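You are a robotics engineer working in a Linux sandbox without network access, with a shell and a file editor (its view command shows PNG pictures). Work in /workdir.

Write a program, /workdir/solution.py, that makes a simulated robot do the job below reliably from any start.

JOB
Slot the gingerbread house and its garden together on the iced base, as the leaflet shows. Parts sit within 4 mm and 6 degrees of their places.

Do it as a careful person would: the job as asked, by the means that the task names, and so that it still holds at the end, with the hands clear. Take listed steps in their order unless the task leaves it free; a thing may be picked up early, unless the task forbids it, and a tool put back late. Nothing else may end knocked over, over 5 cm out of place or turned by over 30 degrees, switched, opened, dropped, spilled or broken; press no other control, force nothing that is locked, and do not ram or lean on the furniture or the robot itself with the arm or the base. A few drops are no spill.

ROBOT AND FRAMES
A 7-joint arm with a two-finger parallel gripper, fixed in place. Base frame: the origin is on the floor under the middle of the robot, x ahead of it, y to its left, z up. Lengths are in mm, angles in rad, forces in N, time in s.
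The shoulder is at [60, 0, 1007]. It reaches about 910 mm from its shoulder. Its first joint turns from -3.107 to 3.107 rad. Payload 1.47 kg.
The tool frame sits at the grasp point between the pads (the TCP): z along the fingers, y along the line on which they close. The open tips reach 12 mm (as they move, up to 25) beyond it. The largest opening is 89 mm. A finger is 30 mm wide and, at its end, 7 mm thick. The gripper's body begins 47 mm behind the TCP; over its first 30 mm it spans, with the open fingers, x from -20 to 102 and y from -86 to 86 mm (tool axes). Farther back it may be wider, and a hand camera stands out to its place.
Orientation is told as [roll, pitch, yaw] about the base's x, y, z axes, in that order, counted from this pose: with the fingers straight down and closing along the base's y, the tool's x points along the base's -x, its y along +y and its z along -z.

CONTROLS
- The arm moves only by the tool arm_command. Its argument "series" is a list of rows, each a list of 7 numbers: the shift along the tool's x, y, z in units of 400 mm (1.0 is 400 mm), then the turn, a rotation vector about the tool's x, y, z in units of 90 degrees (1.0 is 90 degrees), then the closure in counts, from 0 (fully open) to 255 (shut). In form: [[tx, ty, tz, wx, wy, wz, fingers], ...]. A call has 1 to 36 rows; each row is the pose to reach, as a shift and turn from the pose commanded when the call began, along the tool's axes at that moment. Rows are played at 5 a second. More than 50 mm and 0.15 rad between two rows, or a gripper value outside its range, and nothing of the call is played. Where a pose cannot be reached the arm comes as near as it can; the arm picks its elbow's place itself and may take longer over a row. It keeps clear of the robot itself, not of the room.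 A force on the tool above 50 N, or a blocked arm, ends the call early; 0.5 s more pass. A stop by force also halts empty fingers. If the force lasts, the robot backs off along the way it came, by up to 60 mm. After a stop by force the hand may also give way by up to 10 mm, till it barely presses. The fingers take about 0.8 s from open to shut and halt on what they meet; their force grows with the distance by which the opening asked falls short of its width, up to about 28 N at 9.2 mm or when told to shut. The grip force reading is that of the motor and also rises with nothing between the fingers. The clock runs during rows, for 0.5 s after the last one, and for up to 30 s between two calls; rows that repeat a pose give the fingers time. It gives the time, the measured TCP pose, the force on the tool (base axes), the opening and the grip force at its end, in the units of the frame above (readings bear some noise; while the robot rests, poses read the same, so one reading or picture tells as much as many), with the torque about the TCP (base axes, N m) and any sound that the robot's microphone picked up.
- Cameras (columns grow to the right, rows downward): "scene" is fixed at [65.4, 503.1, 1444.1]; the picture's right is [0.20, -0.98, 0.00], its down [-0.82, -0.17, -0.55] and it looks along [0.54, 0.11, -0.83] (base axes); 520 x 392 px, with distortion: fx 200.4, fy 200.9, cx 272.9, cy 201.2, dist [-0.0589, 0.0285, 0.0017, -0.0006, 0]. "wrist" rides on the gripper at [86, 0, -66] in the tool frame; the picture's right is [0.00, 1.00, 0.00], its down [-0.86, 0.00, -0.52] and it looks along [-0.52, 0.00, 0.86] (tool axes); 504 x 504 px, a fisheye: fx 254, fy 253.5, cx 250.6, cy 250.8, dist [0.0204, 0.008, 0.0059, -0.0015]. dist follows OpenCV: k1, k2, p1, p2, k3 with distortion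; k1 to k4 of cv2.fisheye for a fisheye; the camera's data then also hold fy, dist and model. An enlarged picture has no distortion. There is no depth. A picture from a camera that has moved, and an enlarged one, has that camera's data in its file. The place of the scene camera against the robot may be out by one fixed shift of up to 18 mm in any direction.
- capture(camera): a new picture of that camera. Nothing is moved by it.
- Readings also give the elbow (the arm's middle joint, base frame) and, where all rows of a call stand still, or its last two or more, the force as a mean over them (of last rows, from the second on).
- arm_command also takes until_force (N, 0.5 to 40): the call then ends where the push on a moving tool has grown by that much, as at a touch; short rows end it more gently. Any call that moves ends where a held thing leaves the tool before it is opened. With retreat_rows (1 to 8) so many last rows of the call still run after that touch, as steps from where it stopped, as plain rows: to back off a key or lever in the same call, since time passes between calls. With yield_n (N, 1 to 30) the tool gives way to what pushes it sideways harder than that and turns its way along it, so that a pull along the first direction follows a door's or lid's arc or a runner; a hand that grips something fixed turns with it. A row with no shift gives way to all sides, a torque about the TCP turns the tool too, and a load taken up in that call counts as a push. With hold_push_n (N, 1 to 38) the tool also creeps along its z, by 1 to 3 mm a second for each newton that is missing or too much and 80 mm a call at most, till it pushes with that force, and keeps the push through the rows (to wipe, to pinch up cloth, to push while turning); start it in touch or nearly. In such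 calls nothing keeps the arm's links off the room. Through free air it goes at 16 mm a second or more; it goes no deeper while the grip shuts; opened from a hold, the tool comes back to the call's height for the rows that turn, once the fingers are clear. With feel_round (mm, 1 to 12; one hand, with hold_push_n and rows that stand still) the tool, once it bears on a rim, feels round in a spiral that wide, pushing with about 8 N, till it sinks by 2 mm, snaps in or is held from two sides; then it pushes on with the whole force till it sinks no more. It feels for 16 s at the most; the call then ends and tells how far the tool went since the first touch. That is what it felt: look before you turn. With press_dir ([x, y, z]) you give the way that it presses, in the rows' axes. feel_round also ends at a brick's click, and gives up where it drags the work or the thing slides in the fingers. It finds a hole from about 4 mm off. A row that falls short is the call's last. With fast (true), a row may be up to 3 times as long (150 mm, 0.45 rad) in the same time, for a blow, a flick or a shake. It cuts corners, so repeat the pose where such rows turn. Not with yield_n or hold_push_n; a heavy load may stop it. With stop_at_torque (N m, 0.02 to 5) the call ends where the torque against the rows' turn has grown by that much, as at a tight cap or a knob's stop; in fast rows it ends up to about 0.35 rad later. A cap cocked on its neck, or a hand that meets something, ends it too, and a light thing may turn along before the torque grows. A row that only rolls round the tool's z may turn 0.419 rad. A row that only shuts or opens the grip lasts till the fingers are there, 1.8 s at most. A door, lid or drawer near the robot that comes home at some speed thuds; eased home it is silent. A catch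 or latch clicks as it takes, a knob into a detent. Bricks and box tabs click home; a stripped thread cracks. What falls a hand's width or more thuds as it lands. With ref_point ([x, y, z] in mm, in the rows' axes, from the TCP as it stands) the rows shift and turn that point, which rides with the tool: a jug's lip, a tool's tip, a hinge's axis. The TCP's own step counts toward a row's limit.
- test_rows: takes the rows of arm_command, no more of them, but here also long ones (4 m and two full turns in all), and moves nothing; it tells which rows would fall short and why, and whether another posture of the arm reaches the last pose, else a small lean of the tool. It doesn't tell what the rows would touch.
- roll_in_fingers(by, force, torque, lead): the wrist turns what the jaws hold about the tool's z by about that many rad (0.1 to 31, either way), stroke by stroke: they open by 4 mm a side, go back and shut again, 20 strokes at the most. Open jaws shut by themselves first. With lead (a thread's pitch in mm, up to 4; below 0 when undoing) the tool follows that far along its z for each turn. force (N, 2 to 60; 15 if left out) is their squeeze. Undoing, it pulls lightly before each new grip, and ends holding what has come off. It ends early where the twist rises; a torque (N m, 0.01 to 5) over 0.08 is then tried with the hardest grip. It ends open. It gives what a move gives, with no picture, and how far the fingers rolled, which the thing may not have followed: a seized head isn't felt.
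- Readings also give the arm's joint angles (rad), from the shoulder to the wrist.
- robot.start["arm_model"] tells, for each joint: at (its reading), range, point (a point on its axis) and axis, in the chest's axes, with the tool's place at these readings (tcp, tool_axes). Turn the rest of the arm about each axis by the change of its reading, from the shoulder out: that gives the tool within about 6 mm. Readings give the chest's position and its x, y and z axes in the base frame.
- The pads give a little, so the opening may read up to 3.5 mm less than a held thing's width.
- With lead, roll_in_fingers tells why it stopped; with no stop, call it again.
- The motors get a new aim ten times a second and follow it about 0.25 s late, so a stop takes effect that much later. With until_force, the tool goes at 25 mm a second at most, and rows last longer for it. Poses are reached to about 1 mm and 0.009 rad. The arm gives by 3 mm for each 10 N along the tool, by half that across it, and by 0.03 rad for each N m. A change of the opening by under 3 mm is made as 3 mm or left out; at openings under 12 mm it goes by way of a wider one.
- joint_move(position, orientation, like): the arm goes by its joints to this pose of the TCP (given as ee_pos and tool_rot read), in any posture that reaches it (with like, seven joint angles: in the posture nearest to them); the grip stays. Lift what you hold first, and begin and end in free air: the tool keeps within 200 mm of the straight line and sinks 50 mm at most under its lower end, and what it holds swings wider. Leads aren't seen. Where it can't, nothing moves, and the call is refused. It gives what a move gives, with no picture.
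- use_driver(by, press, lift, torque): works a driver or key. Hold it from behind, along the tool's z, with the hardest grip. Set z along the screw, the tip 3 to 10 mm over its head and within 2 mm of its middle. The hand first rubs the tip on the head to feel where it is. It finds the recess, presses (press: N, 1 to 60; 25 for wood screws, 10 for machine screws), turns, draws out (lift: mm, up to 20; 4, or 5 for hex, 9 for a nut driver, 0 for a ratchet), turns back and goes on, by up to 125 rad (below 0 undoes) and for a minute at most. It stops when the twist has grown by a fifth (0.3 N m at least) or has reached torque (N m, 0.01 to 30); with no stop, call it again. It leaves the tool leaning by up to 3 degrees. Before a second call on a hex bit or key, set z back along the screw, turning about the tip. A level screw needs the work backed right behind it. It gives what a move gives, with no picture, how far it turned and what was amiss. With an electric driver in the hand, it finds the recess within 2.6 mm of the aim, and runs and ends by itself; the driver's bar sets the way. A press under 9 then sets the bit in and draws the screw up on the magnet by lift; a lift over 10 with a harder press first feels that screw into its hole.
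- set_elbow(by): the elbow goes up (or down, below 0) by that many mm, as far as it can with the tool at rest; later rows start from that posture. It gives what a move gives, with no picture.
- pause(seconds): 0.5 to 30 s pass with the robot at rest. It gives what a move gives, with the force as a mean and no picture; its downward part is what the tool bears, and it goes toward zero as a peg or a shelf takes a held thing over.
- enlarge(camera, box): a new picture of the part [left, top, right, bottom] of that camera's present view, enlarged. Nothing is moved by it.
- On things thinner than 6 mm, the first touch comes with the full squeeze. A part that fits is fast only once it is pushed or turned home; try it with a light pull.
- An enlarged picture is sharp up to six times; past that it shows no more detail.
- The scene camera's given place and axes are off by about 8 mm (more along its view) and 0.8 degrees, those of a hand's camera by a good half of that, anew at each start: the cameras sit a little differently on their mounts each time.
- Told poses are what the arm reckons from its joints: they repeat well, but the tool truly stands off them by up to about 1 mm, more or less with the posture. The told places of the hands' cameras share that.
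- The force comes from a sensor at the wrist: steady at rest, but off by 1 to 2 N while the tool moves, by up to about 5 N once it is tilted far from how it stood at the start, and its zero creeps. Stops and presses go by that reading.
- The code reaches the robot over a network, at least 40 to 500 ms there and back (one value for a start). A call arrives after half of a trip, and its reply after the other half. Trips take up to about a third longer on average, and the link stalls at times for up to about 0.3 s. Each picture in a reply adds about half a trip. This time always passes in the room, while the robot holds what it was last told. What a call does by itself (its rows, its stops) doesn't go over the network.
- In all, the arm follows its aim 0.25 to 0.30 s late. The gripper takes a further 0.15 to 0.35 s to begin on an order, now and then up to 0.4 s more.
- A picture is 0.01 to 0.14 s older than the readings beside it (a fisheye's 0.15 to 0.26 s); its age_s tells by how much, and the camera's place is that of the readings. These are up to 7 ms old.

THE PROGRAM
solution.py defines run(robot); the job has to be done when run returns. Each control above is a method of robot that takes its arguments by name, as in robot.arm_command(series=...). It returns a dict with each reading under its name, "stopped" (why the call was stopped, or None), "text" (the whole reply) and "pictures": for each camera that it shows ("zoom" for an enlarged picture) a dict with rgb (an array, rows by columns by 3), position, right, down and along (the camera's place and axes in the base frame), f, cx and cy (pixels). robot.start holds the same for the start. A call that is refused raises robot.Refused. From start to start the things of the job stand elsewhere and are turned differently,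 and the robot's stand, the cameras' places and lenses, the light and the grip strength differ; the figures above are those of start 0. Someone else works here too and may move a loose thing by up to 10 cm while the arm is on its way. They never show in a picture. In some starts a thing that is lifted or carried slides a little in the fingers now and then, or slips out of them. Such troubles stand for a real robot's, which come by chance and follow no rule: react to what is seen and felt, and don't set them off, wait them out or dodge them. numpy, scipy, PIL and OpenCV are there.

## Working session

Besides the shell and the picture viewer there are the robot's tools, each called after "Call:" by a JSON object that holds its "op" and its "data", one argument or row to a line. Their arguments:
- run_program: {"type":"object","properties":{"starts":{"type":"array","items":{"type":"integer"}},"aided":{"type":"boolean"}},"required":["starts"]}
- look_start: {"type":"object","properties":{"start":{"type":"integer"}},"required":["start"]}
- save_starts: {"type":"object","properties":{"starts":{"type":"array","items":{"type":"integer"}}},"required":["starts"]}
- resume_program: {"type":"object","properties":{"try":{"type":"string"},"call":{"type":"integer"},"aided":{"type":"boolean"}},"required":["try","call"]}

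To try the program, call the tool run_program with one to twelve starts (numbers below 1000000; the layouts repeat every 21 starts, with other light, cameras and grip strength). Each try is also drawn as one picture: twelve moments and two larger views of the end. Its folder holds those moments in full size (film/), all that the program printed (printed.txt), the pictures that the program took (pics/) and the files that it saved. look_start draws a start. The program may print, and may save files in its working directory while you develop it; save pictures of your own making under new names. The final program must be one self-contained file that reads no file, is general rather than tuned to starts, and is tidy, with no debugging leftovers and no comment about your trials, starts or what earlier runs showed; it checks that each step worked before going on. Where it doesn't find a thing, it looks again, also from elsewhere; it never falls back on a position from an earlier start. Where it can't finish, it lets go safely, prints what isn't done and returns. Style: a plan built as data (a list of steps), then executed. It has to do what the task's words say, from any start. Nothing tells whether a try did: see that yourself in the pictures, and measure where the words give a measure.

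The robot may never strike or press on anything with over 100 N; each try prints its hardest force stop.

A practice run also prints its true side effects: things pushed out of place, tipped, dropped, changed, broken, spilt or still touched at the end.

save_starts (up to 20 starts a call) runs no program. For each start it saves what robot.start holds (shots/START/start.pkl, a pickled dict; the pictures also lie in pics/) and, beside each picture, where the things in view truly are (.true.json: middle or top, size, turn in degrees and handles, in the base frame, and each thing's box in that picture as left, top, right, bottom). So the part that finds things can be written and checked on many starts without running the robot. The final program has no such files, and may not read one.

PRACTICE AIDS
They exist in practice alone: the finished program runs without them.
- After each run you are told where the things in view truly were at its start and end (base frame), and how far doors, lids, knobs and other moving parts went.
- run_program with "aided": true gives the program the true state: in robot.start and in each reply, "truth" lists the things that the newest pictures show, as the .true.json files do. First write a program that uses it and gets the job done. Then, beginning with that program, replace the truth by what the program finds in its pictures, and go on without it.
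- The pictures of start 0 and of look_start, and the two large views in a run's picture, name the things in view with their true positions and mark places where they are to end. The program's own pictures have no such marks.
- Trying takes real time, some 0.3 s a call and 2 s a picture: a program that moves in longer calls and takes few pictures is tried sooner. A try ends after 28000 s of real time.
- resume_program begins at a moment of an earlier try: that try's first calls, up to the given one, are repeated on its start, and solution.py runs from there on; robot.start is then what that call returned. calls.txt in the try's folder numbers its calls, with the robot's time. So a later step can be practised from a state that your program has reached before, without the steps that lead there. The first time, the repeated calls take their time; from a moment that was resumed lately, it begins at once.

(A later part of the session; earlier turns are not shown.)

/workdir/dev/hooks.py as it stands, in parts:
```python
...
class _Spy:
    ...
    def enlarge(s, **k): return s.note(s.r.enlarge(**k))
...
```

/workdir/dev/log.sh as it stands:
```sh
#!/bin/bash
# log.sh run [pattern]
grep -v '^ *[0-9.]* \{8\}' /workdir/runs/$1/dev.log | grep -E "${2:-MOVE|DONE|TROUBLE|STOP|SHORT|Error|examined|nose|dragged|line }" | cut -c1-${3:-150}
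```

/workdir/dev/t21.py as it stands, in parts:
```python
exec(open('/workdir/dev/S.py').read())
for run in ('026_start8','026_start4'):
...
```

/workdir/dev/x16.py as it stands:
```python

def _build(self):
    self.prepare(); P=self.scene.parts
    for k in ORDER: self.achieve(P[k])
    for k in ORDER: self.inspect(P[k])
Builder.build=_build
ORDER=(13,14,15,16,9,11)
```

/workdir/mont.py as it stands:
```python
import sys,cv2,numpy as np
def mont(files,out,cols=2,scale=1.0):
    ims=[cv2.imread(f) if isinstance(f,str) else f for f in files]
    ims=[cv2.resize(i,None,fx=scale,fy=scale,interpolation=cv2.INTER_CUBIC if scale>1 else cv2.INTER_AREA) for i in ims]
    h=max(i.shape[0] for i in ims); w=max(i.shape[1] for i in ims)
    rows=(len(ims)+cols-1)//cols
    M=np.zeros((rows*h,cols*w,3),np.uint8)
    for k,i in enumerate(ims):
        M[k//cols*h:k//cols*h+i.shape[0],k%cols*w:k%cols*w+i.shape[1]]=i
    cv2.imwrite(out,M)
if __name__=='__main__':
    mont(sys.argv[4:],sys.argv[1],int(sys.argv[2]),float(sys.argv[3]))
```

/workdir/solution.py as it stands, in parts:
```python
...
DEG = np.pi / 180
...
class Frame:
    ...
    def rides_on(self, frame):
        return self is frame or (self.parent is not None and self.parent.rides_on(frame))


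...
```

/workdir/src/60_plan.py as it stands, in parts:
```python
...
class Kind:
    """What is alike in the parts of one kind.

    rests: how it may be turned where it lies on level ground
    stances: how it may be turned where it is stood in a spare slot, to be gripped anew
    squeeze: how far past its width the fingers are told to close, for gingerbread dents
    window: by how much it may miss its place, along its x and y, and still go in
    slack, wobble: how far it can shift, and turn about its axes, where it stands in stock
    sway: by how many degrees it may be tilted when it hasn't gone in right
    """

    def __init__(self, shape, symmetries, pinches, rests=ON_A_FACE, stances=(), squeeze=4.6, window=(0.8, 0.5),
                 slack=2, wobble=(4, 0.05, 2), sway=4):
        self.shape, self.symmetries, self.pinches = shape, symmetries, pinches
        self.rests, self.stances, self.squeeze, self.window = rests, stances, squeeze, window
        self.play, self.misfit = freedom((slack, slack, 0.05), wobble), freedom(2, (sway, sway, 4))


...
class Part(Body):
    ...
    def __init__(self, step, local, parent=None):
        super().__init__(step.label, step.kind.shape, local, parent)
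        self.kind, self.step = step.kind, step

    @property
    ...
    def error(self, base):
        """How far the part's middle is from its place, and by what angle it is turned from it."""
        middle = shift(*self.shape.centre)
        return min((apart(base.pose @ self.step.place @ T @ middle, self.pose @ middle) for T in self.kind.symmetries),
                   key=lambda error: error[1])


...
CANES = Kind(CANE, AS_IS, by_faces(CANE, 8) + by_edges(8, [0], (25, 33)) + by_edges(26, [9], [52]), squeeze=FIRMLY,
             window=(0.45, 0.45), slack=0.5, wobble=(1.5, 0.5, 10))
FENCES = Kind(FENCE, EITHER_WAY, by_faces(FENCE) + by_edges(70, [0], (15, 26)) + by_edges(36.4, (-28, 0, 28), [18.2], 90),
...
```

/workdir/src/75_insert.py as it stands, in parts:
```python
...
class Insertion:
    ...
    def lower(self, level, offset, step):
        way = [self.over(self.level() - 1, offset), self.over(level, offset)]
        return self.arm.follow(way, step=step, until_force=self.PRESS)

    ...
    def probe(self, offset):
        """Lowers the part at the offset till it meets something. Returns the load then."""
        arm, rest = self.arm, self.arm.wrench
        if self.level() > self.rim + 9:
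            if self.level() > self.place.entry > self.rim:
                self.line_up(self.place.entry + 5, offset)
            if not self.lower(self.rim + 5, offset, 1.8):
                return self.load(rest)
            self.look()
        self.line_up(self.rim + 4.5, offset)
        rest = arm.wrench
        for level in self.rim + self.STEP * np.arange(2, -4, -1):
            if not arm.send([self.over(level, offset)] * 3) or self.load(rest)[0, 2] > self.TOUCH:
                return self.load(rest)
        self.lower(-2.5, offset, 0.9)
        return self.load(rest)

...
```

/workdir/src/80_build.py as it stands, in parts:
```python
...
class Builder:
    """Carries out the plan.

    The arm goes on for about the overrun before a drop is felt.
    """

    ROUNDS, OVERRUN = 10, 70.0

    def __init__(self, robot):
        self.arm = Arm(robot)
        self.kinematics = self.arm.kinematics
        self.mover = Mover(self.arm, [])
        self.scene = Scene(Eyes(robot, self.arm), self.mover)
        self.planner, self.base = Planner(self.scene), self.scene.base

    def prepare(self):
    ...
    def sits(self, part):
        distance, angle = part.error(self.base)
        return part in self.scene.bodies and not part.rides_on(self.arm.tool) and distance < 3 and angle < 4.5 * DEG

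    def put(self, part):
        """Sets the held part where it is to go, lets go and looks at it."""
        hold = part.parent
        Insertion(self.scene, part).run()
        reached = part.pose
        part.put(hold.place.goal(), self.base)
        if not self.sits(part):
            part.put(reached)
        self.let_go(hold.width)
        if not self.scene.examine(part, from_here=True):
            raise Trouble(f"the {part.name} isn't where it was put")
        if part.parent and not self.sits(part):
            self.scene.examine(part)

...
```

```bash
cd /workdir; python3 - <<'E'
import sys; sys.path.insert(0,'/workdir/dev'); from ed import sub
sub('60_plan.py','''    sway: by how many degrees it may be tilted when it hasn't gone in right
''','''    sway: by how many degrees it may be tilted when it hasn't gone in right
    nudge: how far its foot is moved to its +x inside the hole, where it would tip that way otherwise
''')
sub('60_plan.py','''slack=2, wobble=(4, 0.05, 2), sway=4):''','''slack=2, wobble=(4, 0.05, 2), sway=4, nudge=0.0):''')
sub('60_plan.py','''self.rests, self.stances, self.squeeze, self.window = rests, stances, squeeze, window''','''self.rests, self.stances, self.squeeze, self.window, self.nudge = rests, stances, squeeze, window, nudge''')
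sub('60_plan.py','''slack=0.5, wobble=(1.5, 0.5, 10))''','''slack=0.5, wobble=(1.5, 0.5, 10), nudge=1.0)''')
sub('60_plan.py','''        self.kind, self.step = step.kind, step
''','''        self.kind, self.step, self.puts = step.kind, step, 0
''')
sub('75_insert.py','''self.lower(-2.5, offset, 0.9)''','''self.lower(-2.5, offset + (self.part.kind.nudge, 0), 0.9)''')
sub('80_build.py','''        distance, angle = part.error(self.base)
        return part in self.scene.bodies and not part.rides_on(self.arm.tool) and distance < 3 and angle < 4.5 * DEG
''','''        """Tells whether the part is in its place. At first it has to be well within the tolerance."""
        there = part in self.scene.bodies and not part.rides_on(self.arm.tool)
        return there and np.max(part.error(self.base) / self.TOLERANCE) < (0.75 if part.puts < 3 else 0.95)
''')
sub('80_build.py','''    ROUNDS, OVERRUN = 10, 70.0
''','''    ROUNDS, OVERRUN, TOLERANCE = 10, 70.0, np.array([4, 6 * DEG])
''')
sub('80_build.py','''        reached = part.pose
''','''        reached, part.puts = part.pose, part.puts + 1
''')
E
./build.sh dev/_state.py dev/hooks.py dev/x16.py; python3 -c "import ast;ast.parse(open('solution.py').read())"
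```

```text
(no output)
```

Call:
{"op": "resume_program", "data": {
  "try": "026_start8",
  "call": 38,
  "aided": true
}}

```text
start 8: the program ran to its end; ended at 482 s after 194 calls; force stops 0; side effects: none; picture: runs/030_start8/film.png
truly, at the start (base frame, mm): iced house base middle [530.0, 199.0, 750.0], turned -53.0 degrees; gingerbread side wall middle [385.0, 606.0, 780.0], turned -57.0 degrees; gingerbread gable middle [435.0, 639.0, 803.0], turned -57.0 degrees; dark tree half middle [316.0, 602.0, 782.0], turned -57.0 degrees; light tree half middle [389.0, 489.0, 787.0], turned -57.0 degrees; gingerbread fence middle [284.0, 540.0, 767.0], turned -57.0 degrees; gingerbread roof panel middle [752.0, 79.0, 772.0], turned -45.0 degrees; candy cane middle [657.0, 15.0, 782.0], turned -45.0 degrees; gingerbread side wall middle [457.0, 495.0, 780.0], turned -57.0 degrees; gingerbread gable middle [507.0, 528.0, 803.0], turned -57.0 degrees; dark tree half middle [352.0, 546.0, 782.0], turned -57.0 degrees; light tree half middle [425.0, 434.0, 787.0], turned -57.0 degrees; gingerbread fence middle [356.0, 430.0, 767.0], turned -57.0 degrees; gingerbread roof panel middle [843.0, -11.0, 772.0], turned -45.0 degrees; candy cane middle [699.0, -28.0, 782.0], turned -45.0 degrees; chocolate door middle [274.0, 455.0, 773.0], turned -57.0 degrees
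truly, at the end (base frame, mm): iced house base middle [530.0, 199.0, 750.0], turned -53.0 degrees; gingerbread side wall middle [385.0, 606.0, 780.0], turned -57.0 degrees; gingerbread gable middle [435.0, 639.0, 803.0], turned -57.0 degrees; dark tree half middle [316.0, 602.0, 782.0], turned -57.0 degrees; light tree half middle [389.0, 489.0, 787.0], turned -57.0 degrees; gingerbread fence middle [284.0, 540.0, 767.0], turned -57.0 degrees; gingerbread roof panel middle [752.0, 79.0, 772.0], turned -45.0 degrees; candy cane middle [458.0, 197.0, 785.0], turned 128.0 degrees; gingerbread side wall middle [457.0, 495.0, 780.0], turned -57.0 degrees; gingerbread gable middle [507.0, 528.0, 803.0], turned -57.0 degrees; dark tree half middle [352.0, 546.0, 782.0], turned -57.0 degrees; light tree half middle [425.0, 434.0, 787.0], turned -57.0 degrees; gingerbread fence middle [356.0, 430.0, 767.0], turned -57.0 degrees; gingerbread roof panel middle [843.0, -11.0, 772.0], turned -45.0 degrees; candy cane middle [625.0, 70.0, 751.0], turned -32.0 degrees; chocolate door middle [274.0, 455.0, 773.0], turned -57.0 degrees
Stopped: the right candy cane can't be put in its place.
Not in place: left side wall, right side wall, door, back gable, front gable, snowman, left roof panel, right roof panel, chimney, left dark tree half, right dark tree half, left light tree half, right light tree half, right candy cane, left fence, right fence.
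```

```bash
cd /workdir; dev/log.sh 030_start8 "MOVE|DONE|TROUBLE|STOP|SHORT|Error|examined|PROBE|grip|held|RECOG|SOUND|closed" 220
```

```text
  95.2 MOVE left candy cane
  95.2   grip (array([ 8.,  0., 51.]), array([-1. ,  0. , -0.2]), 'lean 8 10 cost 2.6', 'w', np.float64(8.0), 'to', array([-34., -58.,  -9.])) 2.8s
 115.5   closed 8.1 F 27.8 joints [-0.15  0.58  0.22  1.79 -0.35  0.71 -2.08]
 125.9   held [-0.44 -0.34 29.7  -0.04 -2.88 -0.05] IH [-1.  -0.1  3.5 -0.  -2.6 -0. ] w 8.1 TRUE [-1.   0.1  0.2] yaw -0.5 tilt 2
 131.1   held [-0.29  0.03 14.67  0.02  0.25 -0.11] IH [-1.2 -0.1  3.5 -0.  -2.7 -0. ] w 8.1 TRUE [-0.7 -0.4  0.5] yaw -0.4 tilt 1
 141.6   STOP stopped in row 10: the force on the tool changed by as much as was ask [-0.5, -0.1, 1.4] w 8.1
 141.6   PROBE [0. 0.] at [ 0.58  0.27 -0.29  0.08 -0.15 -0.1 ] F [-0.07  0.56  1.2 ] end 0.2
 147.3   examined True [-0.1  0.5 -0.2  1.   5.   0.1] TRUE [-0.7 -0.2  0.6] yaw -0.7 tilt 6
 157.0   examined True [-0.2  0.8 -0.   1.6  5.2  2.4] TRUE [ 0.1 -0.2  0.6] yaw -3.0 tilt 6
 157.0   grip (array([ 8.,  0., 51.]), array([-1. ,  0. , -0.2]), 'lean 5 10 cost 2.6', 'w', np.float64(8.0), 'to', array([-34., -58.,  -9.])) 0.1s
 174.3   closed 8.1 F 27.6 joints [0.28 0.21 0.16 2.32 0.08 0.64 1.27]
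 177.5   held [ 0.63 -0.26 26.65  0.18  0.26 -0.03] IH [ 0.6 -0.1  0.  -0.   0.3  0. ] w 8.1 TRUE [-1.6 -0.3  0.9] yaw -0.5 tilt 1
 181.7   held [-0.17  0.59 13.72 -0.2   0.07 -0.06] IH [ 0.6 -0.1  0.  -0.   0.4  0. ] w 8.1 TRUE [-1.5 -0.8  1.4] yaw -0.5 tilt 1
 188.4   PROBE [0. 0.] at [ 0.44 -0.07  7.09  0.47 -0.27 -0.05] F [0.62 0.15 1.5 ] end 0.2
 190.2   held [-0.11 -0.21 13.29 -0.23  0.07 -0.1 ] IH [ 0.6 -0.1  0.  -0.   0.4  0. ] w 8.1 TRUE [-1.5  0.   1. ] yaw -0.5 tilt 1
 197.1   PROBE [-0.4  0. ] at [-0.16 -0.42  7.58  0.17 -0.05  0.08] F [0.41 0.7  1.5 ] end 0.0
 198.9   held [-0.   -0.22 13.44  0.09  0.02  0.12] IH [ 0.7 -0.1 -0.  -0.   0.4  0. ] w 8.1 TRUE [-1.8  0.4  1.2] yaw 0.3 tilt 0
 206.3   PROBE [-0.4  0.3] at [0.1  0.07 7.34 0.09 0.02 0.12] F [ 0.6  -0.21  1.5 ] end 0.0
 208.2   held [-0.02  0.18 12.58  0.1  -0.05  0.07] IH [ 0.8 -0.1 -0.  -0.   0.4 -0. ] w 8.1 TRUE [-1.5 -0.5  1.9] yaw 0.3 tilt 0
 215.0   PROBE [-0.7  0.3] at [-0.7   0.34  7.69  0.21  0.07  0.09] F [0.43 1.06 3.4 ] end 0.0
 216.8   held [-0.68  0.65 12.67  0.09  0.49  0.07] IH [ 1.2 -0.1 -0.  -0.   0.9 -0. ] w 8.1 TRUE [-1.9 -0.2  1.8] yaw 0.3 tilt 1
 231.5   STOP stopped in row 12: the force on the tool changed by as much as was ask [0.6, 0.2, 0.4] w 8.1
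 231.5   PROBE [1.  0.5] at [ 1.29  0.39 -1.37  0.26  0.08  0.33] F [-0.38 -0.33  0.3 ] end 0.2
 237.1   examined True [ 0.9  0.6 -0.5  0.5 -0.8  1.1] TRUE [-1.1 -0.   1. ] yaw -0.6 tilt 0
 237.1 DONE left candy cane [ 0.9   0.59 -0.54  0.47 -0.79  1.11]
 237.1 MOVE right candy cane
 237.1   grip (array([ 7.,  0., 54.]), array([ 1. ,  0. , -0.2]), 'lean 12 10 cost 2.7', 'w', np.float64(8.0), 'to', array([ 34., -58.,  -9.])) 0.1s
 248.9   closed 8.1 F 27.9 joints [-0.1   0.88  0.02  1.2   0.12  1.21  0.66]
 253.3   STOP stopped in row 7: the held thing left the tool; the commanded pose is  [0.0, 0.1, 0.3] w 0.0
 253.3 TROUBLE the arm didn't get through
 270.2   RECOGNISE (np.True_, np.True_) [624.  43. 768.] [630.   43.1 764.1] [0.02 1.   0.03] TRUE [-1.2 -0.1  0.9] yaw 0.9 tilt 90
 288.7   examined True [116.7  48.3  12.   79.3  50.5  50.5] TRUE [-1.5  0.5  1. ] yaw -0.5 tilt 90
 288.7   grip (array([ 9., 25., 61.]), array([ 0. ,  0.7, -0.7]), 'lean 45 45 cost 15.5', 'w', np.float64(26.0), 'to', array([ 34., -58.,  -9.])) 0.1s
 288.7   grip (array([ 9., 25., 56.]), array([ 0. ,  0.6, -0.8]), 'lean 35 55 cost 15.2', 'w', np.float64(26.0), 'to', array([ 34., -58.,  -9.])) 0.6s
 304.9   STOP stopped in row 1: the held thing left the tool; the commanded pose is  [0.3, 1.8, 0.5] w 18.8
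 308.1 TROUBLE the fingers missed the right candy cane
 317.7   examined False [118.1  48.4  12.   79.7  49.8  49.8] TRUE [ 3.1  0.5 -8.6] yaw -17.5 tilt 90
 329.3   RECOGNISE (np.True_, np.True_) [631.  42. 768.] [632.8  52.4 766.1] [ 0.09  1.   -0.04] TRUE [-0.9 -1.9  1.6] yaw -0.0 tilt 90
 348.5   examined True [115.7  65.7  12.   86.   32.5  39.3] TRUE [-0.7 -0.4  0.1] yaw 0.7 tilt 90
 348.5   grip (array([ 9., 25., 61.]), array([ 0. ,  0.7, -0.7]), 'lean 45 45 cost 16.0', 'w', np.float64(26.0), 'to', array([ 34., -58.,  -9.])) 0.2s
 348.5   grip (array([ 9., 25., 56.]), array([ 0. ,  0.6, -0.8]), 'lean 35 55 cost 15.7', 'w', np.float64(26.0), 'to', array([ 34., -58.,  -9.])) 1.1s
 361.4   STOP stopped in row 1: the held thing left the tool; the commanded pose is  [0.8, 1.8, 0.4] w 17.1
 364.7 TROUBLE the fingers missed the right candy cane
 374.0   examined False [116.5  65.5  12.   86.   32.5  39.4] TRUE [-11.2 -12.5 -18.7] yaw -25.4 tilt 90
 385.5   RECOGNISE (np.True_, np.True_) [633.  50. 768.] [616.7  81.3 744.6] [0.07 1.   0.03] TRUE [-12.7   7.4  -4.7] yaw 1.1 tilt 90
 405.9   examined True [ 132.8   27.3   -6.8   18.9 -115.7 -115.4] TRUE [-12.    6.3  -4.8] yaw 0.3 tilt 90
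 405.9   grip None 0.0s
 405.9   grip None 0.2s
 405.9   grip None 0.0s
 405.9   grip None 0.0s
 405.9   grip None 0.0s
 405.9   grip None 0.1s
 405.9   grip None 0.0s
 405.9   grip None 0.1s
 405.9   grip None 0.1s
 405.9   grip None 0.0s
 405.9   grip None 0.0s
 405.9   grip None 0.0s
 405.9   grip None 0.0s
 405.9   grip None 0.0s
 405.9   grip None 0.0s
 405.9   grip None 0.0s
 405.9   grip None 0.0s
 405.9   grip None 0.0s
 405.9   grip None 0.0s
 405.9   grip None 0.0s
 405.9   grip None 0.0s
 405.9   grip None 0.1s
 405.9   grip None 0.0s
 405.9   grip None 0.1s
 405.9   grip None 0.0s
 405.9   grip None 0.0s
 405.9   grip None 0.0s
 405.9   grip None 0.0s
 405.9   grip None 0.0s
 405.9   grip None 0.0s
 405.9   grip None 0.0s
 405.9   grip None 0.0s
 405.9   grip None 0.0s
 405.9   grip None 0.0s
 405.9   grip None 0.0s
 405.9   grip None 0.0s
 405.9   grip None 0.0s
 405.9   grip None 0.0s
 405.9   grip None 0.0s
 405.9   grip None 0.1s
 405.9   grip None 0.0s
 405.9   grip None 0.0s
 405.9   grip None 0.0s
 405.9   grip None 0.0s
 405.9   grip None 0.0s
 405.9   grip None 0.0s
 405.9   grip None 0.0s
 405.9   grip None 0.0s
 405.9   grip None 0.0s
 405.9   grip None 0.0s
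 405.9   grip None 0.0s
 405.9   grip None 0.0s
 405.9   grip None 0.0s
 405.9   grip None 0.0s
 405.9   grip None 0.0s
 405.9   grip None 0.0s
 405.9   grip None 0.1s
 405.9   grip None 0.0s
 405.9   grip None 0.0s
 405.9   grip None 0.0s
 405.9   grip None 0.0s
 405.9   grip None 0.0s
 405.9   grip None 0.0s
 405.9   grip None 0.0s
 405.9   grip None 0.0s
 405.9   grip None 0.0s
 405.9   grip None 0.0s
 405.9   grip None 0.0s
 405.9   grip None 0.0s
 405.9   grip None 0.0s
 405.9   grip None 0.0s
 405.9   grip None 0.0s
 405.9   grip None 0.0s
 405.9   grip None 0.0s
 405.9   grip None 0.0s
 405.9   grip None 0.0s
 405.9   grip None 0.0s
 405.9   grip None 0.0s
 405.9   grip None 0.0s
 405.9   grip None 0.0s
 405.9   grip None 0.0s
 405.9   grip None 0.0s
 405.9   grip None 0.0s
 405.9   grip None 0.0s
 405.9   grip None 0.0s
 405.9   grip None 0.1s
 405.9   grip None 0.1s
 405.9   grip None 0.0s
 405.9   grip None 0.0s
 405.9   grip None 0.0s
 405.9   grip None 0.0s
 405.9   grip None 0.0s
 405.9   grip None 0.0s
 405.9   grip None 0.0s
 405.9   grip None 0.0s
 405.9   grip None 0.0s
 405.9   grip None 0.0s
 405.9   grip None 0.0s
 405.9 TROUBLE no grip suits the right candy cane
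 415.5   examined True [ 132.9   26.8   -8.3   18.5 -117.  -114. ] TRUE [-11.9   8.4  -4.4] yaw 0.4 tilt 90
 415.5   grip None 0.0s
 415.5   grip None 0.1s
 415.5   grip None 0.0s
 415.5   grip None 0.0s
 415.5   grip None 0.0s
 415.5   grip None 0.0s
 415.5   grip None 0.0s
 415.5   grip None 0.0s
 415.5   grip None 0.0s
 415.5   grip None 0.0s
 415.5   grip None 0.0s
 415.5   grip None 0.0s
 415.5   grip None 0.0s
 415.5   grip None 0.0s
 415.5   grip None 0.0s
 415.5   grip None 0.0s
 415.5   grip None 0.0s
 415.5   grip None 0.0s
 415.5   grip None 0.0s
 415.5   grip None 0.0s
 415.5   grip None 0.0s
 415.5   grip None 0.0s
 415.5   grip None 0.0s
 415.5   grip None 0.0s
 415.5   grip None 0.0s
 415.5   grip None 0.0s
 415.5   grip None 0.0s
 415.5   grip None 0.0s
 415.5   grip None 0.0s
 415.5   grip None 0.0s
 415.5   grip None 0.0s
 415.5   grip None 0.0s
 415.5   grip None 0.0s
 415.5   grip None 0.0s
 415.5   grip None 0.0s
 415.5   grip None 0.0s
 415.5   grip None 0.0s
 415.5   grip None 0.0s
 415.5   grip None 0.0s
 415.5   grip None 0.0s
 415.5   grip None 0.0s
 415.5   grip None 0.0s
 415.5   grip None 0.0s
 415.5   grip None 0.0s
 415.5   grip None 0.0s
 415.5   grip None 0.0s
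 415.5   grip None 0.0s
 415.5   grip None 0.0s
 415.5   grip None 0.0s
 415.5   grip None 0.0s
 415.5   grip None 0.0s
 415.5   grip None 0.0s
 415.5   grip None 0.0s
 415.5   grip None 0.0s
 415.5   grip None 0.0s
 415.5   grip None 0.0s
 415.5   grip None 0.0s
 415.5   grip None 0.0s
 415.5   grip None 0.0s
 415.5   grip None 0.0s
 415.5   grip None 0.0s
 415.5   grip None 0.0s
 415.5   grip None 0.0s
 415.5   grip None 0.0s
 415.5   grip None 0.0s
 415.5   grip None 0.0s
 415.5   grip None 0.0s
 415.5   grip None 0.0s
 415.5   grip None 0.0s
 415.5   grip None 0.0s
 415.5   grip None 0.0s
 415.5   grip None 0.0s
 415.5   grip None 0.0s
 415.5   grip None 0.0s
 415.5   grip None 0.0s
 415.5   grip None 0.0s
 415.5   grip None 0.0s
 415.5   grip None 0.0s
 415.5   grip None 0.0s
 415.5   grip None 0.0s
 415.5   grip None 0.0s
 415.5   grip None 0.0s
 415.5   grip None 0.0s
 415.5   grip None 0.0s
 415.5   grip None 0.0s
 415.5   grip None 0.0s
 415.5   grip None 0.0s
 415.5   grip None 0.0s
 415.5   grip None 0.0s
 415.5   grip None 0.0s
 415.5   grip None 0.0s
 415.5   grip None 0.0s
 415.5   grip None 0.0s
 415.5   grip None 0.0s
 415.5   grip None 0.0s
 415.5   grip None 0.0s
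 415.5   grip None 0.0s
 415.5   grip None 0.0s
 415.5 TROUBLE no grip suits the right candy cane
 423.8   examined True [ 131.    26.6   -5.6   17.8 -119.2 -112.5] TRUE [-13.4   6.7  -5. ] yaw 1.1 tilt 90
 423.8   grip None 0.0s
 423.8   grip None 0.1s
 423.8   grip None 0.0s
 423.8   grip None 0.1s
 423.8   grip None 0.1s
 423.8   grip None 0.1s
 423.8   grip None 0.1s
 423.8   grip None 0.1s
 423.8   grip None 0.1s
 423.8   grip None 0.1s
 423.8   grip None 0.0s
 423.8   grip None 0.0s
 423.8   grip None 0.0s
 423.8   grip None 0.0s
 423.8   grip None 0.0s
 423.8   grip None 0.0s
 423.8   grip None 0.0s
 423.8   grip None 0.0s
 423.8   grip None 0.0s
 423.8   grip None 0.0s
 423.8   grip None 0.0s
 423.8   grip None 0.1s
 423.8   grip None 0.1s
 423.8   grip None 0.1s
 423.8   grip None 0.1s
 423.8   grip None 0.1s
 423.8   grip None 0.0s
 423.8   grip None 0.0s
 423.8   grip None 0.0s
 423.8   grip None 0.0s
 423.8   grip None 0.0s
 423.8   grip None 0.0s
 423.8   grip None 0.0s
 423.8   grip None 0.0s
 423.8   grip None 0.0s
 423.8   grip None 0.0s
 423.8   grip None 0.0s
 423.8   grip None 0.1s
 423.8   grip None 0.0s
 423.8   grip None 0.1s
 423.8   grip None 0.1s
 423.8   grip None 0.1s
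 423.8   grip None 0.0s
 423.8   grip None 0.0s
 423.8   grip None 0.0s
 423.8   grip None 0.0s
 423.8   grip None 0.0s
 423.8   grip None 0.0s
 423.8   grip None 0.0s
 423.8   grip None 0.0s
 423.8   grip None 0.0s
 423.8   grip None 0.0s
 423.8   grip None 0.0s
 423.8   grip None 0.1s
 423.8   grip None 0.0s
 423.8   grip None 0.1s
 423.8   grip None 0.1s
 423.8   grip None 0.1s
 423.8   grip None 0.0s
 423.8   grip None 0.0s
 423.8   grip None 0.0s
 423.8   grip None 0.0s
 423.8   grip None 0.0s
 423.8   grip None 0.0s
 423.8   grip None 0.0s
 423.8   grip None 0.0s
 423.8   grip None 0.0s
 423.8   grip None 0.0s
 423.8   grip None 0.0s
 423.8   grip None 0.1s
 423.8   grip None 0.0s
 423.8   grip None 0.1s
 423.8   grip None 0.1s
 423.8   grip None 0.1s
 423.8   grip None 0.0s
 423.8   grip None 0.0s
 423.8   grip None 0.0s
 423.8   grip None 0.0s
 423.8   grip None 0.0s
 423.8   grip None 0.0s
 423.8   grip None 0.0s
 423.8   grip None 0.0s
 423.8   grip None 0.0s
 423.8   grip None 0.0s
 423.8   grip None 0.0s
 423.8   grip None 0.1s
 423.8   grip None 0.1s
 423.8   grip None 0.1s
 423.8   grip None 0.1s
 423.8   grip None 0.1s
 423.8   grip None 0.0s
 423.8   grip None 0.0s
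 423.8   grip None 0.0s
 423.8   grip None 0.0s
 423.8   grip None 0.0s
 423.8   grip None 0.0s
 423.8   grip None 0.0s
 423.8   grip None 0.0s
 423.8 TROUBLE no grip suits the right candy cane
 438.3   examined True [ 132.5   27.2   -5.5   16.4 -116.  -113.3] TRUE [-12.1   5.5  -4.8] yaw 0.3 tilt 90
 438.3   grip None 0.0s
 438.3   grip None 0.2s
 438.3   grip None 0.0s
 438.3   grip None 0.1s
 438.3   grip None 0.0s
 438.3   grip None 0.1s
 438.3   grip None 0.1s
 438.3   grip None 0.1s
 438.3   grip None 0.1s
 438.3   grip None 0.1s
 438.3   grip None 0.0s
 438.3   grip None 0.0s
 438.3   grip None 0.0s
 438.3   grip None 0.0s
 438.3   grip None 0.0s
 438.3   grip None 0.0s
 438.3   grip None 0.0s
 438.3   grip None 0.0s
 438.3   grip None 0.0s
 438.3   grip None 0.0s
 438.3   grip None 0.0s
 438.3   grip None 0.1s
 438.3   grip None 0.0s
 438.3   grip None 0.1s
 438.3   grip None 0.1s
 438.3   grip None 0.1s
 438.3   grip None 0.0s
 438.3   grip None 0.0s
 438.3   grip None 0.0s
 438.3   grip None 0.0s
 438.3   grip None 0.0s
 438.3   grip None 0.0s
 438.3   grip None 0.0s
 438.3   grip None 0.0s
 438.3   grip None 0.0s
 438.3   grip None 0.0s
 438.3   grip None 0.0s
 438.3   grip None 0.0s
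 438.3   grip None 0.0s
 438.3   grip None 0.1s
 438.3   grip None 0.1s
 438.3   grip None 0.0s
 438.3   grip None 0.0s
 438.3   grip None 0.0s
 438.3   grip None 0.0s
 438.3   grip None 0.0s
 438.3   grip None 0.0s
 438.3   grip None 0.0s
 438.3   grip None 0.0s
 438.3   grip None 0.0s
 438.3   grip None 0.0s
 438.3   grip None 0.0s
 438.3   grip None 0.0s
 438.3   grip None 0.0s
 438.3   grip None 0.0s
 438.3   grip None 0.1s
 438.3   grip None 0.1s
 438.3   grip None 0.1s
 438.3   grip None 0.0s
 438.3   grip None 0.0s
 438.3   grip None 0.0s
 438.3   grip None 0.0s
 438.3   grip None 0.0s
 438.3   grip None 0.0s
 438.3   grip None 0.0s
 438.3   grip None 0.0s
 438.3   grip None 0.0s
 438.3   grip None 0.0s
 438.3   grip None 0.0s
 438.3   grip None 0.0s
 438.3   grip None 0.0s
 438.3   grip None 0.1s
 438.3   grip None 0.1s
 438.3   grip None 0.0s
 438.3   grip None 0.0s
 438.3   grip None 0.0s
 438.3   grip None 0.0s
 438.3   grip None 0.0s
 438.3   grip None 0.0s
 438.3   grip None 0.0s
 438.3   grip None 0.0s
 438.3   grip None 0.0s
 438.3   grip None 0.0s
 438.3   grip None 0.0s
 438.3   grip None 0.0s
 438.3   grip None 0.1s
 438.3   grip None 0.1s
 438.3   grip None 0.1s
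 438.3   grip None 0.1s
 438.3   grip None 0.1s
 438.3   grip None 0.0s
 438.3   grip None 0.0s
 438.3   grip None 0.0s
 438.3   grip None 0.0s
 438.3   grip None 0.0s
 438.3   grip None 0.0s
 438.3   grip None 0.0s
 438.3   grip None 0.0s
 438.3 TROUBLE no grip suits the right candy cane
 449.4   examined True [ 133.4   27.7  -10.3   14.9 -109.6 -116. ] TRUE [-11.2   7.9  -4.3] yaw -1.2 tilt 90
 449.4   grip None 0.0s
 449.4   grip None 0.1s
 449.4   grip None 0.0s
 449.4   grip None 0.0s
 449.4   grip None 0.0s
 449.4   grip None 0.0s
 449.4   grip None 0.0s
 449.4   grip None 0.0s
 449.4   grip None 0.0s
 449.4   grip None 0.0s
 449.4   grip None 0.0s
 449.4   grip None 0.0s
 449.4   grip None 0.0s
 449.4   grip None 0.0s
 449.4   grip None 0.0s
 449.4   grip None 0.0s
 449.4   grip None 0.0s
 449.4   grip None 0.0s
 449.4   grip None 0.0s
 449.4   grip None 0.0s
 449.4   grip None 0.0s
 449.4   grip None 0.0s
 449.4   grip None 0.0s
 449.4   grip None 0.0s
 449.4   grip None 0.0s
 449.4   grip None 0.0s
 449.4   grip None 0.0s
 449.4   grip None 0.0s
 449.4   grip None 0.0s
 449.4   grip None 0.0s
 449.4   grip None 0.0s
 449.4   grip None 0.0s
 449.4   grip None 0.0s
 449.4   grip None 0.0s
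 449.4   grip None 0.0s
 449.4   grip None 0.0s
 449.4   grip None 0.0s
 449.4   grip None 0.0s
 449.4   grip None 0.0s
 449.4   grip None 0.0s
 449.4   grip None 0.0s
 449.4   grip None 0.0s
 449.4   grip None 0.0s
 449.4   grip None 0.0s
 449.4   grip None 0.0s
 449.4   grip None 0.0s
 449.4   grip None 0.0s
 449.4   grip None 0.0s
 449.4   grip None 0.0s
 449.4   grip None 0.0s
 449.4   grip None 0.0s
 449.4   grip None 0.0s
 449.4   grip None 0.0s
 449.4   grip None 0.0s
 449.4   grip None 0.0s
 449.4   grip None 0.0s
 449.4   grip None 0.0s
 449.4   grip None 0.0s
 449.4   grip None 0.0s
 449.4   grip None 0.0s
 449.4   grip None 0.0s
 449.4   grip None 0.0s
 449.4   grip None 0.0s
 449.4   grip None 0.0s
 449.4   grip None 0.0s
 449.4   grip None 0.0s
 449.4   grip None 0.0s
 449.4   grip None 0.0s
 449.4   grip None 0.0s
 449.4   grip None 0.0s
 449.4   grip None 0.0s
 449.4   grip None 0.0s
 449.4   grip None 0.0s
 449.4   grip None 0.0s
 449.4   grip None 0.0s
 449.4   grip None 0.0s
 449.4   grip None 0.0s
 449.4   grip None 0.0s
 449.4   grip None 0.0s
 449.4   grip None 0.0s
 449.4   grip None 0.0s
 449.4   grip None 0.0s
 449.4   grip None 0.0s
 449.4   grip None 0.0s
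 449.4   grip None 0.0s
 449.4   grip None 0.0s
 449.4   grip None 0.0s
 449.4   grip None 0.0s
 449.4   grip None 0.0s
 449.4   grip None 0.0s
 449.4   grip None 0.0s
 449.4   grip None 0.0s
 449.4   grip None 0.0s
 449.4   grip None 0.0s
 449.4   grip None 0.0s
 449.4   grip None 0.0s
 449.4   grip None 0.0s
 449.4   grip None 0.0s
 449.4 TROUBLE no grip suits the right candy cane
 458.4   examined True [ 131.7   27.5   -8.2   14.1 -112.6 -114.5] TRUE [-12.4   7.   -5.1] yaw 0.0 tilt 90
 458.4   grip None 0.0s
 458.4   grip None 0.1s
 458.4   grip None 0.0s
 458.4   grip None 0.0s
 458.4   grip None 0.0s
 458.4   grip None 0.0s
 458.4   grip None 0.0s
 458.4   grip None 0.0s
 458.4   grip None 0.0s
 458.4   grip None 0.0s
 458.4   grip None 0.0s
 458.4   grip None 0.0s
 458.4   grip None 0.0s
 458.4   grip None 0.0s
 458.4   grip None 0.0s
 458.4   grip None 0.0s
 458.4   grip None 0.0s
 458.4   grip None 0.0s
 458.4   grip None 0.0s
 458.4   grip None 0.0s
 458.4   grip None 0.0s
 458.4   grip None 0.0s
 458.4   grip None 0.0s
 458.4   grip None 0.0s
 458.4   grip None 0.0s
 458.4   grip None 0.0s
 458.4   grip None 0.0s
 458.4   grip None 0.0s
 458.4   grip None 0.0s
 458.4   grip None 0.0s
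 458.4   grip None 0.0s
 458.4   grip None 0.0s
 458.4   grip None 0.0s
 458.4   grip None 0.0s
 458.4   grip None 0.0s
 458.4   grip None 0.0s
 458.4   grip None 0.0s
 458.4   grip None 0.0s
 458.4   grip None 0.0s
 458.4   grip None 0.0s
 458.4   grip None 0.0s
 458.4   grip None 0.0s
 458.4   grip None 0.0s
 458.4   grip None 0.0s
 458.4   grip None 0.0s
 458.4   grip None 0.0s
 458.4   grip None 0.0s
 458.4   grip None 0.0s
 458.4   grip None 0.0s
 458.4   grip None 0.0s
 458.4   grip None 0.0s
 458.4   grip None 0.0s
 458.4   grip None 0.0s
 458.4   grip None 0.0s
 458.4   grip None 0.0s
 458.4   grip None 0.0s
 458.4   grip None 0.0s
 458.4   grip None 0.0s
 458.4   grip None 0.0s
 458.4   grip None 0.0s
 458.4   grip None 0.0s
 458.4   grip None 0.0s
 458.4   grip None 0.0s
 458.4   grip None 0.0s
 458.4   grip None 0.0s
 458.4   grip None 0.0s
 458.4   grip None 0.0s
 458.4   grip None 0.0s
 458.4   grip None 0.0s
 458.4   grip None 0.0s
 458.4   grip None 0.0s
 458.4   grip None 0.0s
 458.4   grip None 0.0s
 458.4   grip None 0.0s
 458.4   grip None 0.0s
 458.4   grip None 0.0s
 458.4   grip None 0.0s
 458.4   grip None 0.0s
 458.4   grip None 0.0s
 458.4   grip None 0.0s
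 458.4   grip None 0.0s
 458.4   grip None 0.0s
 458.4   grip None 0.0s
 458.4   grip None 0.0s
 458.4   grip None 0.0s
 458.4   grip None 0.0s
 458.4   grip None 0.0s
 458.4   grip None 0.0s
 458.4   grip None 0.0s
 458.4   grip None 0.0s
 458.4   grip None 0.0s
 458.4   grip None 0.0s
 458.4   grip None 0.0s
 458.4   grip None 0.0s
 458.4   grip None 0.0s
 458.4   grip None 0.0s
 458.4   grip None 0.0s
 458.4   grip None 0.0s
 458.4 TROUBLE no grip suits the right candy cane
 467.4   examined True [ 132.4   26.7   -5.4   15.6 -117.5 -110. ] TRUE [-12.4   6.6  -4.7] yaw -0.1 tilt 90
 467.4   grip None 0.0s
 467.4   grip None 0.1s
 467.4   grip None 0.0s
 467.4   grip None 0.0s
 467.4   grip None 0.0s
 467.4   grip None 0.0s
 467.4   grip None 0.0s
 467.4   grip None 0.0s
 467.4   grip None 0.0s
 467.4   grip None 0.0s
 467.4   grip None 0.0s
 467.4   grip None 0.0s
 467.4   grip None 0.0s
 467.4   grip None 0.0s
 467.4   grip None 0.0s
 467.4   grip None 0.0s
 467.4   grip None 0.0s
 467.4   grip None 0.0s
 467.4   grip None 0.0s
 467.4   grip None 0.0s
 467.4   grip None 0.0s
 467.4   grip None 0.0s
 467.4   grip None 0.0s
 467.4   grip None 0.0s
 467.4   grip None 0.0s
 467.4   grip None 0.0s
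 467.4   grip None 0.0s
 467.4   grip None 0.0s
 467.4   grip None 0.0s
 467.4   grip None 0.0s
 467.4   grip None 0.0s
 467.4   grip None 0.0s
 467.4   grip None 0.0s
 467.4   grip None 0.0s
 467.4   grip None 0.0s
 467.4   grip None 0.0s
 467.4   grip None 0.0s
 467.4   grip None 0.0s
 467.4   grip None 0.0s
 467.4   grip None 0.0s
 467.4   grip None 0.1s
 467.4   grip None 0.0s
 467.4   grip None 0.0s
 467.4   grip None 0.0s
 467.4   grip None 0.0s
 467.4   grip None 0.0s
 467.4   grip None 0.0s
 467.4   grip None 0.0s
 467.4   grip None 0.0s
 467.4   grip None 0.0s
 467.4   grip None 0.0s
 467.4   grip None 0.0s
 467.4   grip None 0.0s
 467.4   grip None 0.0s
 467.4   grip None 0.0s
 467.4   grip None 0.1s
 467.4   grip None 0.1s
 467.4   grip None 0.1s
 467.4   grip None 0.0s
 467.4   grip None 0.0s
 467.4   grip None 0.0s
 467.4   grip None 0.0s
 467.4   grip None 0.0s
 467.4   grip None 0.0s
 467.4   grip None 0.0s
 467.4   grip None 0.0s
 467.4   grip None 0.0s
 467.4   grip None 0.0s
 467.4   grip None 0.0s
 467.4   grip None 0.0s
 467.4   grip None 0.0s
 467.4   grip None 0.1s
 467.4   grip None 0.0s
 467.4   grip None 0.0s
 467.4   grip None 0.0s
 467.4   grip None 0.0s
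 467.4   grip None 0.0s
 467.4   grip None 0.0s
 467.4   grip None 0.0s
 467.4   grip None 0.0s
 467.4   grip None 0.0s
 467.4   grip None 0.0s
 467.4   grip None 0.0s
 467.4   grip None 0.0s
 467.4   grip None 0.0s
 467.4   grip None 0.1s
 467.4   grip None 0.1s
 467.4   grip None 0.1s
 467.4   grip None 0.1s
 467.4   grip None 0.1s
 467.4   grip None 0.0s
 467.4   grip None 0.0s
 467.4   grip None 0.0s
 467.4   grip None 0.0s
 467.4   grip None 0.0s
 467.4   grip None 0.0s
 467.4   grip None 0.0s
 467.4   grip None 0.0s
 467.4 TROUBLE no grip suits the right candy cane
 477.4   examined True [ 132.7   27.1   -6.2   12.9 -115.6 -110.9] TRUE [-11.4   6.6  -4.7] yaw 0.4 tilt 90
 477.4 TROUBLE the right candy cane can't be put in its place
```

View /workdir/runs/030_start8/film.png

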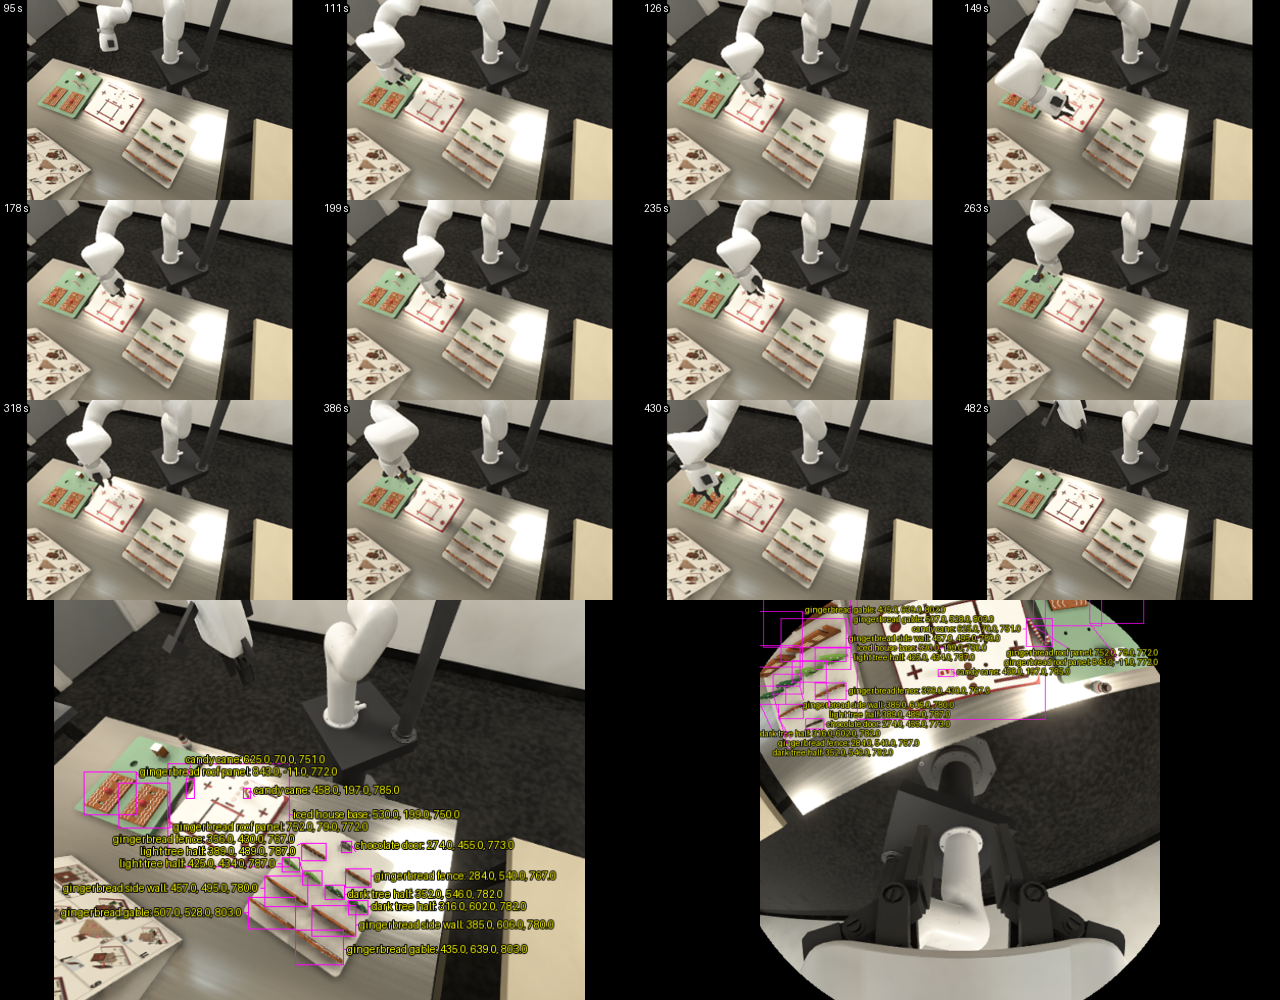

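```bash
cd /workdir; cat > dev/log.sh <<'E'
#!/bin/bash
# log.sh run [pattern] [width]
grep -v '^ *[0-9.]* \{8\}' /workdir/runs/$1/dev.log | grep -v 'grip None' | grep -E "${2:-MOVE|DONE|TROUBLE|STOP|SHORT|Error|examined|nose|dragged|line }" | cut -c1-${3:-150} | head -${4:-120}
E
awk '$2>286 && $2<312' runs/030_start8/calls.txt | cut -c1-150; cat dev/S.py; dev/log.sh 030_start8 . 200 1000| awk '$1>286 && $1<312'; cat dev/x15.py | head -50
```

```text
153 288.7 s arm_command
154 288.8 s enlarge
155 291.0 s arm_command
156 296.8 s arm_command
157 296.9 s enlarge
158 298.3 s set_elbow
159 299.7 s arm_command
160 299.8 s enlarge
161 303.0 s arm_command
162 304.9 s arm_command
163 306.1 s arm_command
164 308.1 s arm_command
"""offline helpers on top of the sources"""
import glob,sys,os,json,pickle,time
for _f in sorted(glob.glob('/workdir/src/[0-9]*.py')): exec(compile(open(_f).read(),_f,'exec'),globals())
sys.path.insert(0,'/workdir')
from mont import mont
np.set_printoptions(precision=2,suppress=True,linewidth=200)
def loadpic(f):
    d=json.load(open(f[:-4]+'.json'))
    for k in ('position','right','down','along','dist'):
        if k in d: d[k]=np.array(d[k],float)
    d['rgb']=cv2.imread(f)[...,::-1].copy(); d['file']=f; return d
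def loadrun(r,kind=''):
    return [loadpic(f) for f in sorted(glob.glob(f'/workdir/runs/{r}/pics/*{kind}.png'),key=lambda f:int(os.path.basename(f).split('_')[0]))]
MOUNT0=pose(Rotation.from_matrix(np.array([[0,1,0],[-0.8557,0,-0.5175],[-0.5175,0,0.8557]]).T).as_matrix(),[86.15,0.1,-66.4])
def wview(pic,cam,w=89):
    tool=Frame(told_pose(pic)@inverse(MOUNT0)); return View(pic,cam,tool,Body('hand',hand(int(round(w)))[0],np.eye(4),tool))
def draw(view,outlines,s=1.0):
    im=cv2.resize(np.ascontiguousarray(view.picture['rgb'][...,::-1]),None,fx=s,fy=s,interpolation=cv2.INTER_CUBIC)
    for o in outlines:
        if o.view is not view: continue
        u=view.project(carry(o.body.pose,o.points)); m=o.matched() if o.places is not None else np.zeros(len(u))
        for k,(p,g) in enumerate(zip(u,m)):
            cv2.circle(im,tuple(np.round(((p+.5)*s-.5)*4).astype(int).tolist()),4,(255,255,0) if g>.3 else (255,0,255),-1,cv2.LINE_AA,2)
    return im
def ortho(view,T,x0,x1,y0,y1,s):
    xs=np.arange(x0,x1,1/s)+.5/s; ys=np.arange(y1,y0,-1/s)-.5/s
    A,B=np.meshgrid(xs,ys); u=view.project(carry(T,np.stack([A,B,0*A],-1))).astype(np.float32)
    return cv2.remap(np.ascontiguousarray(view.picture['rgb'][...,::-1]),u[...,0],u[...,1],cv2.INTER_CUBIC)
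def grid(im,x0,x1,y0,y1,s,step=10,lab=20):
    ov=im.copy()
    for x in range(int(np.ceil(x0/step))*step,int(x1)+1,step):
        u=int(round((x-x0)*s-.5)); cv2.line(ov,(u,0),(u,im.shape[0]),(255,255,0),1)
    for y in range(int(np.ceil(y0/step))*step,int(y1)+1,step):
        v=int(round((y1-y)*s-.5)); cv2.line(ov,(0,v),(im.shape[1],v),(255,255,0),1)
    im=cv2.addWeighted(ov,0.3,im,0.7,0)
    for x in range(int(np.ceil(x0/lab))*lab,int(x1)+1,lab): cv2.putText(im,str(x),(int((x-x0)*s)+1,12),0,0.4,(0,255,255),1)
    for y in range(int(np.ceil(y0/lab))*lab,int(y1)+1,lab): cv2.putText(im,str(y),(1,int((y1-y)*s)-2),0,0.4,(0,255,255),1)
    return im
def looks(run):
    """the views that Eyes.look took, with the bodies as then believed"""
    L=pickle.load(open(f'/workdir/runs/{run}/looks.pkl','rb'))
    files=sorted(glob.glob(f'/workdir/runs/{run}/pics/*.png'),key=lambda f:int(os.path.basename(f).split('_')[0]))
    files=[f for f in files if not os.path.basename(f).startswith('000_')]
    files=files[len(files)-len(L):]
    for l,f in zip(L,files): l['file']=f
    return L
def lview(l):
    c=Camera(l['camlocal']); c.gains=l['gains']
    return View(loadpic(l['file']),c,Frame(l['carrier']),Body('hand',hand(l['w'])[l['cam']=='scene'],l['hand']))
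def lbodies(l):
    sh={s.label:s.kind.shape for s in PLAN}|dict(table=TABLE,base=BASE,rack=RACK,tray=TRAY,leaflet=LEAFLET)
    B={n:Body(n,sh[n],T) for n,T,p in l['bodies']}
    for n,T,p in l['bodies']:
        if p in B: B[n].put(T,B[p])
    return B
 288.7   fit075 0.2s right_candy_cane 482/1.24
 288.7   examined True [116.7  48.3  12.   79.3  50.5  50.5] TRUE [-1.5  0.5  1. ] yaw -0.5 tilt 90
 288.7   grip (array([ 9., 25., 61.]), array([ 0. ,  0.7, -0.7]), 'lean 45 45 cost 15.5', 'w', np.float64(26.0), 'to', array([ 34., -58.,  -9.])) 0.1s
 288.7   grip (array([ 9., 25., 56.]), array([ 0. ,  0.6, -0.8]), 'lean 35 55 cost 15.2', 'w', np.float64(26.0), 'to', array([ 34., -58.,  -9.])) 0.6s
 291.0   route [0. 0. 0.] [0. 0. 0.] 0.1s
 296.8   fit076 0.2s right_candy_cane 311/1.43
 296.8   measured True TRUE [-1.6  0.5  0.1] yaw 0.5 tilt 90
 298.3   elbow [-0.75  1.01  0.71  1.14  0.12  1.5  -2.02] [-0.57  0.92  0.37  1.13  0.38  1.54 -2.16] 1.5s
 299.7   fit077 0.1s right_candy_cane 276/1.36
 299.7   measured True TRUE [-1.6  0.5 -0.4] yaw 0.5 tilt 90
 303.0   guarded True None [0.2, 1.7, 0.5]
 304.9   STOP stopped in row 1: the held thing left the tool; the commanded pose is  [0.3, 1.8, 0.5] w 18.8
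 308.1 TROUBLE the fingers missed the right candy cane
 308.1   route [ 0.  0. 35.] [ 0. -0.  0.] 0.1s

def _build(self):
    self.prepare(); arm=self.arm; P={p.name:p for p in self.scene.parts}
    def raw(c):
        arm.closure=c; aim=arm.aim; arm.send([aim]); a=(arm.opening, DEV['reply']['grip_force']); arm.aim=aim
        return a
    part=P['right roof panel']; tr=self.planner.next_transfer(part)
    arm.fingers(gap_for(tr.width)); op=arm.closure
    for k,(dy,dz,c) in enumerate([(0,0,209),(1,0,209),(-1,0,209),(2,0,209),(-2,0,209),(0,1,209),(0,2,209),(0,-1,209),(0,-2,209),(0,-3,209),(3,0,209),(-3,0,209),(0,0,207),(0,0,209)]):
        T = part.pose @ tr.grip @ shift(z=-STANDOFF)
        self.mover.travel(T); self.scene.measure(part, True)
        T=part.pose@tr.grip@shift(0,dy,dz)
        arm.follow([T @ shift(z=4 - STANDOFF), T], step=4.5, until_force=4.5)
        a=raw(c); f=DEV['reply']['ft_force']
        arm.follow([shift(z=8)@arm.aim],step=4); b=(arm.opening, DEV['reply']['grip_force'])
        arm.follow([T],step=2,until_force=3)
        LOG('GRIP',dy,dz,c,a,f,b); raw(op)
    self.let_go(tr.width); self.scene.examine(part)
Builder.build=_build
```

```bash
cd /workdir; cat > solution.py <<'E'
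import numpy as np, cv2
def run(robot):
    ims=[]
    def shot():
        p=robot.enlarge(camera='wrist',box=[190,220,310,340])['pictures']['zoom']; ims.append(cv2.resize(p['rgb'][...,::-1],(420,420)))
    shot()
    for c in (170,178,182,186,190,196):
        r=robot.arm_command(series=[[0,0,0,0,0,0,c]]*3); print(c,r['gripper_width'],r['grip_force'],r['ft_force'],r['stopped']); shot()
    ims+= [ims[0]*0]*(8-len(ims))
    cv2.imwrite('strip.png',np.vstack([np.hstack(ims[:4]),np.hstack(ims[4:])]))
E
```

```text
(no output)
```

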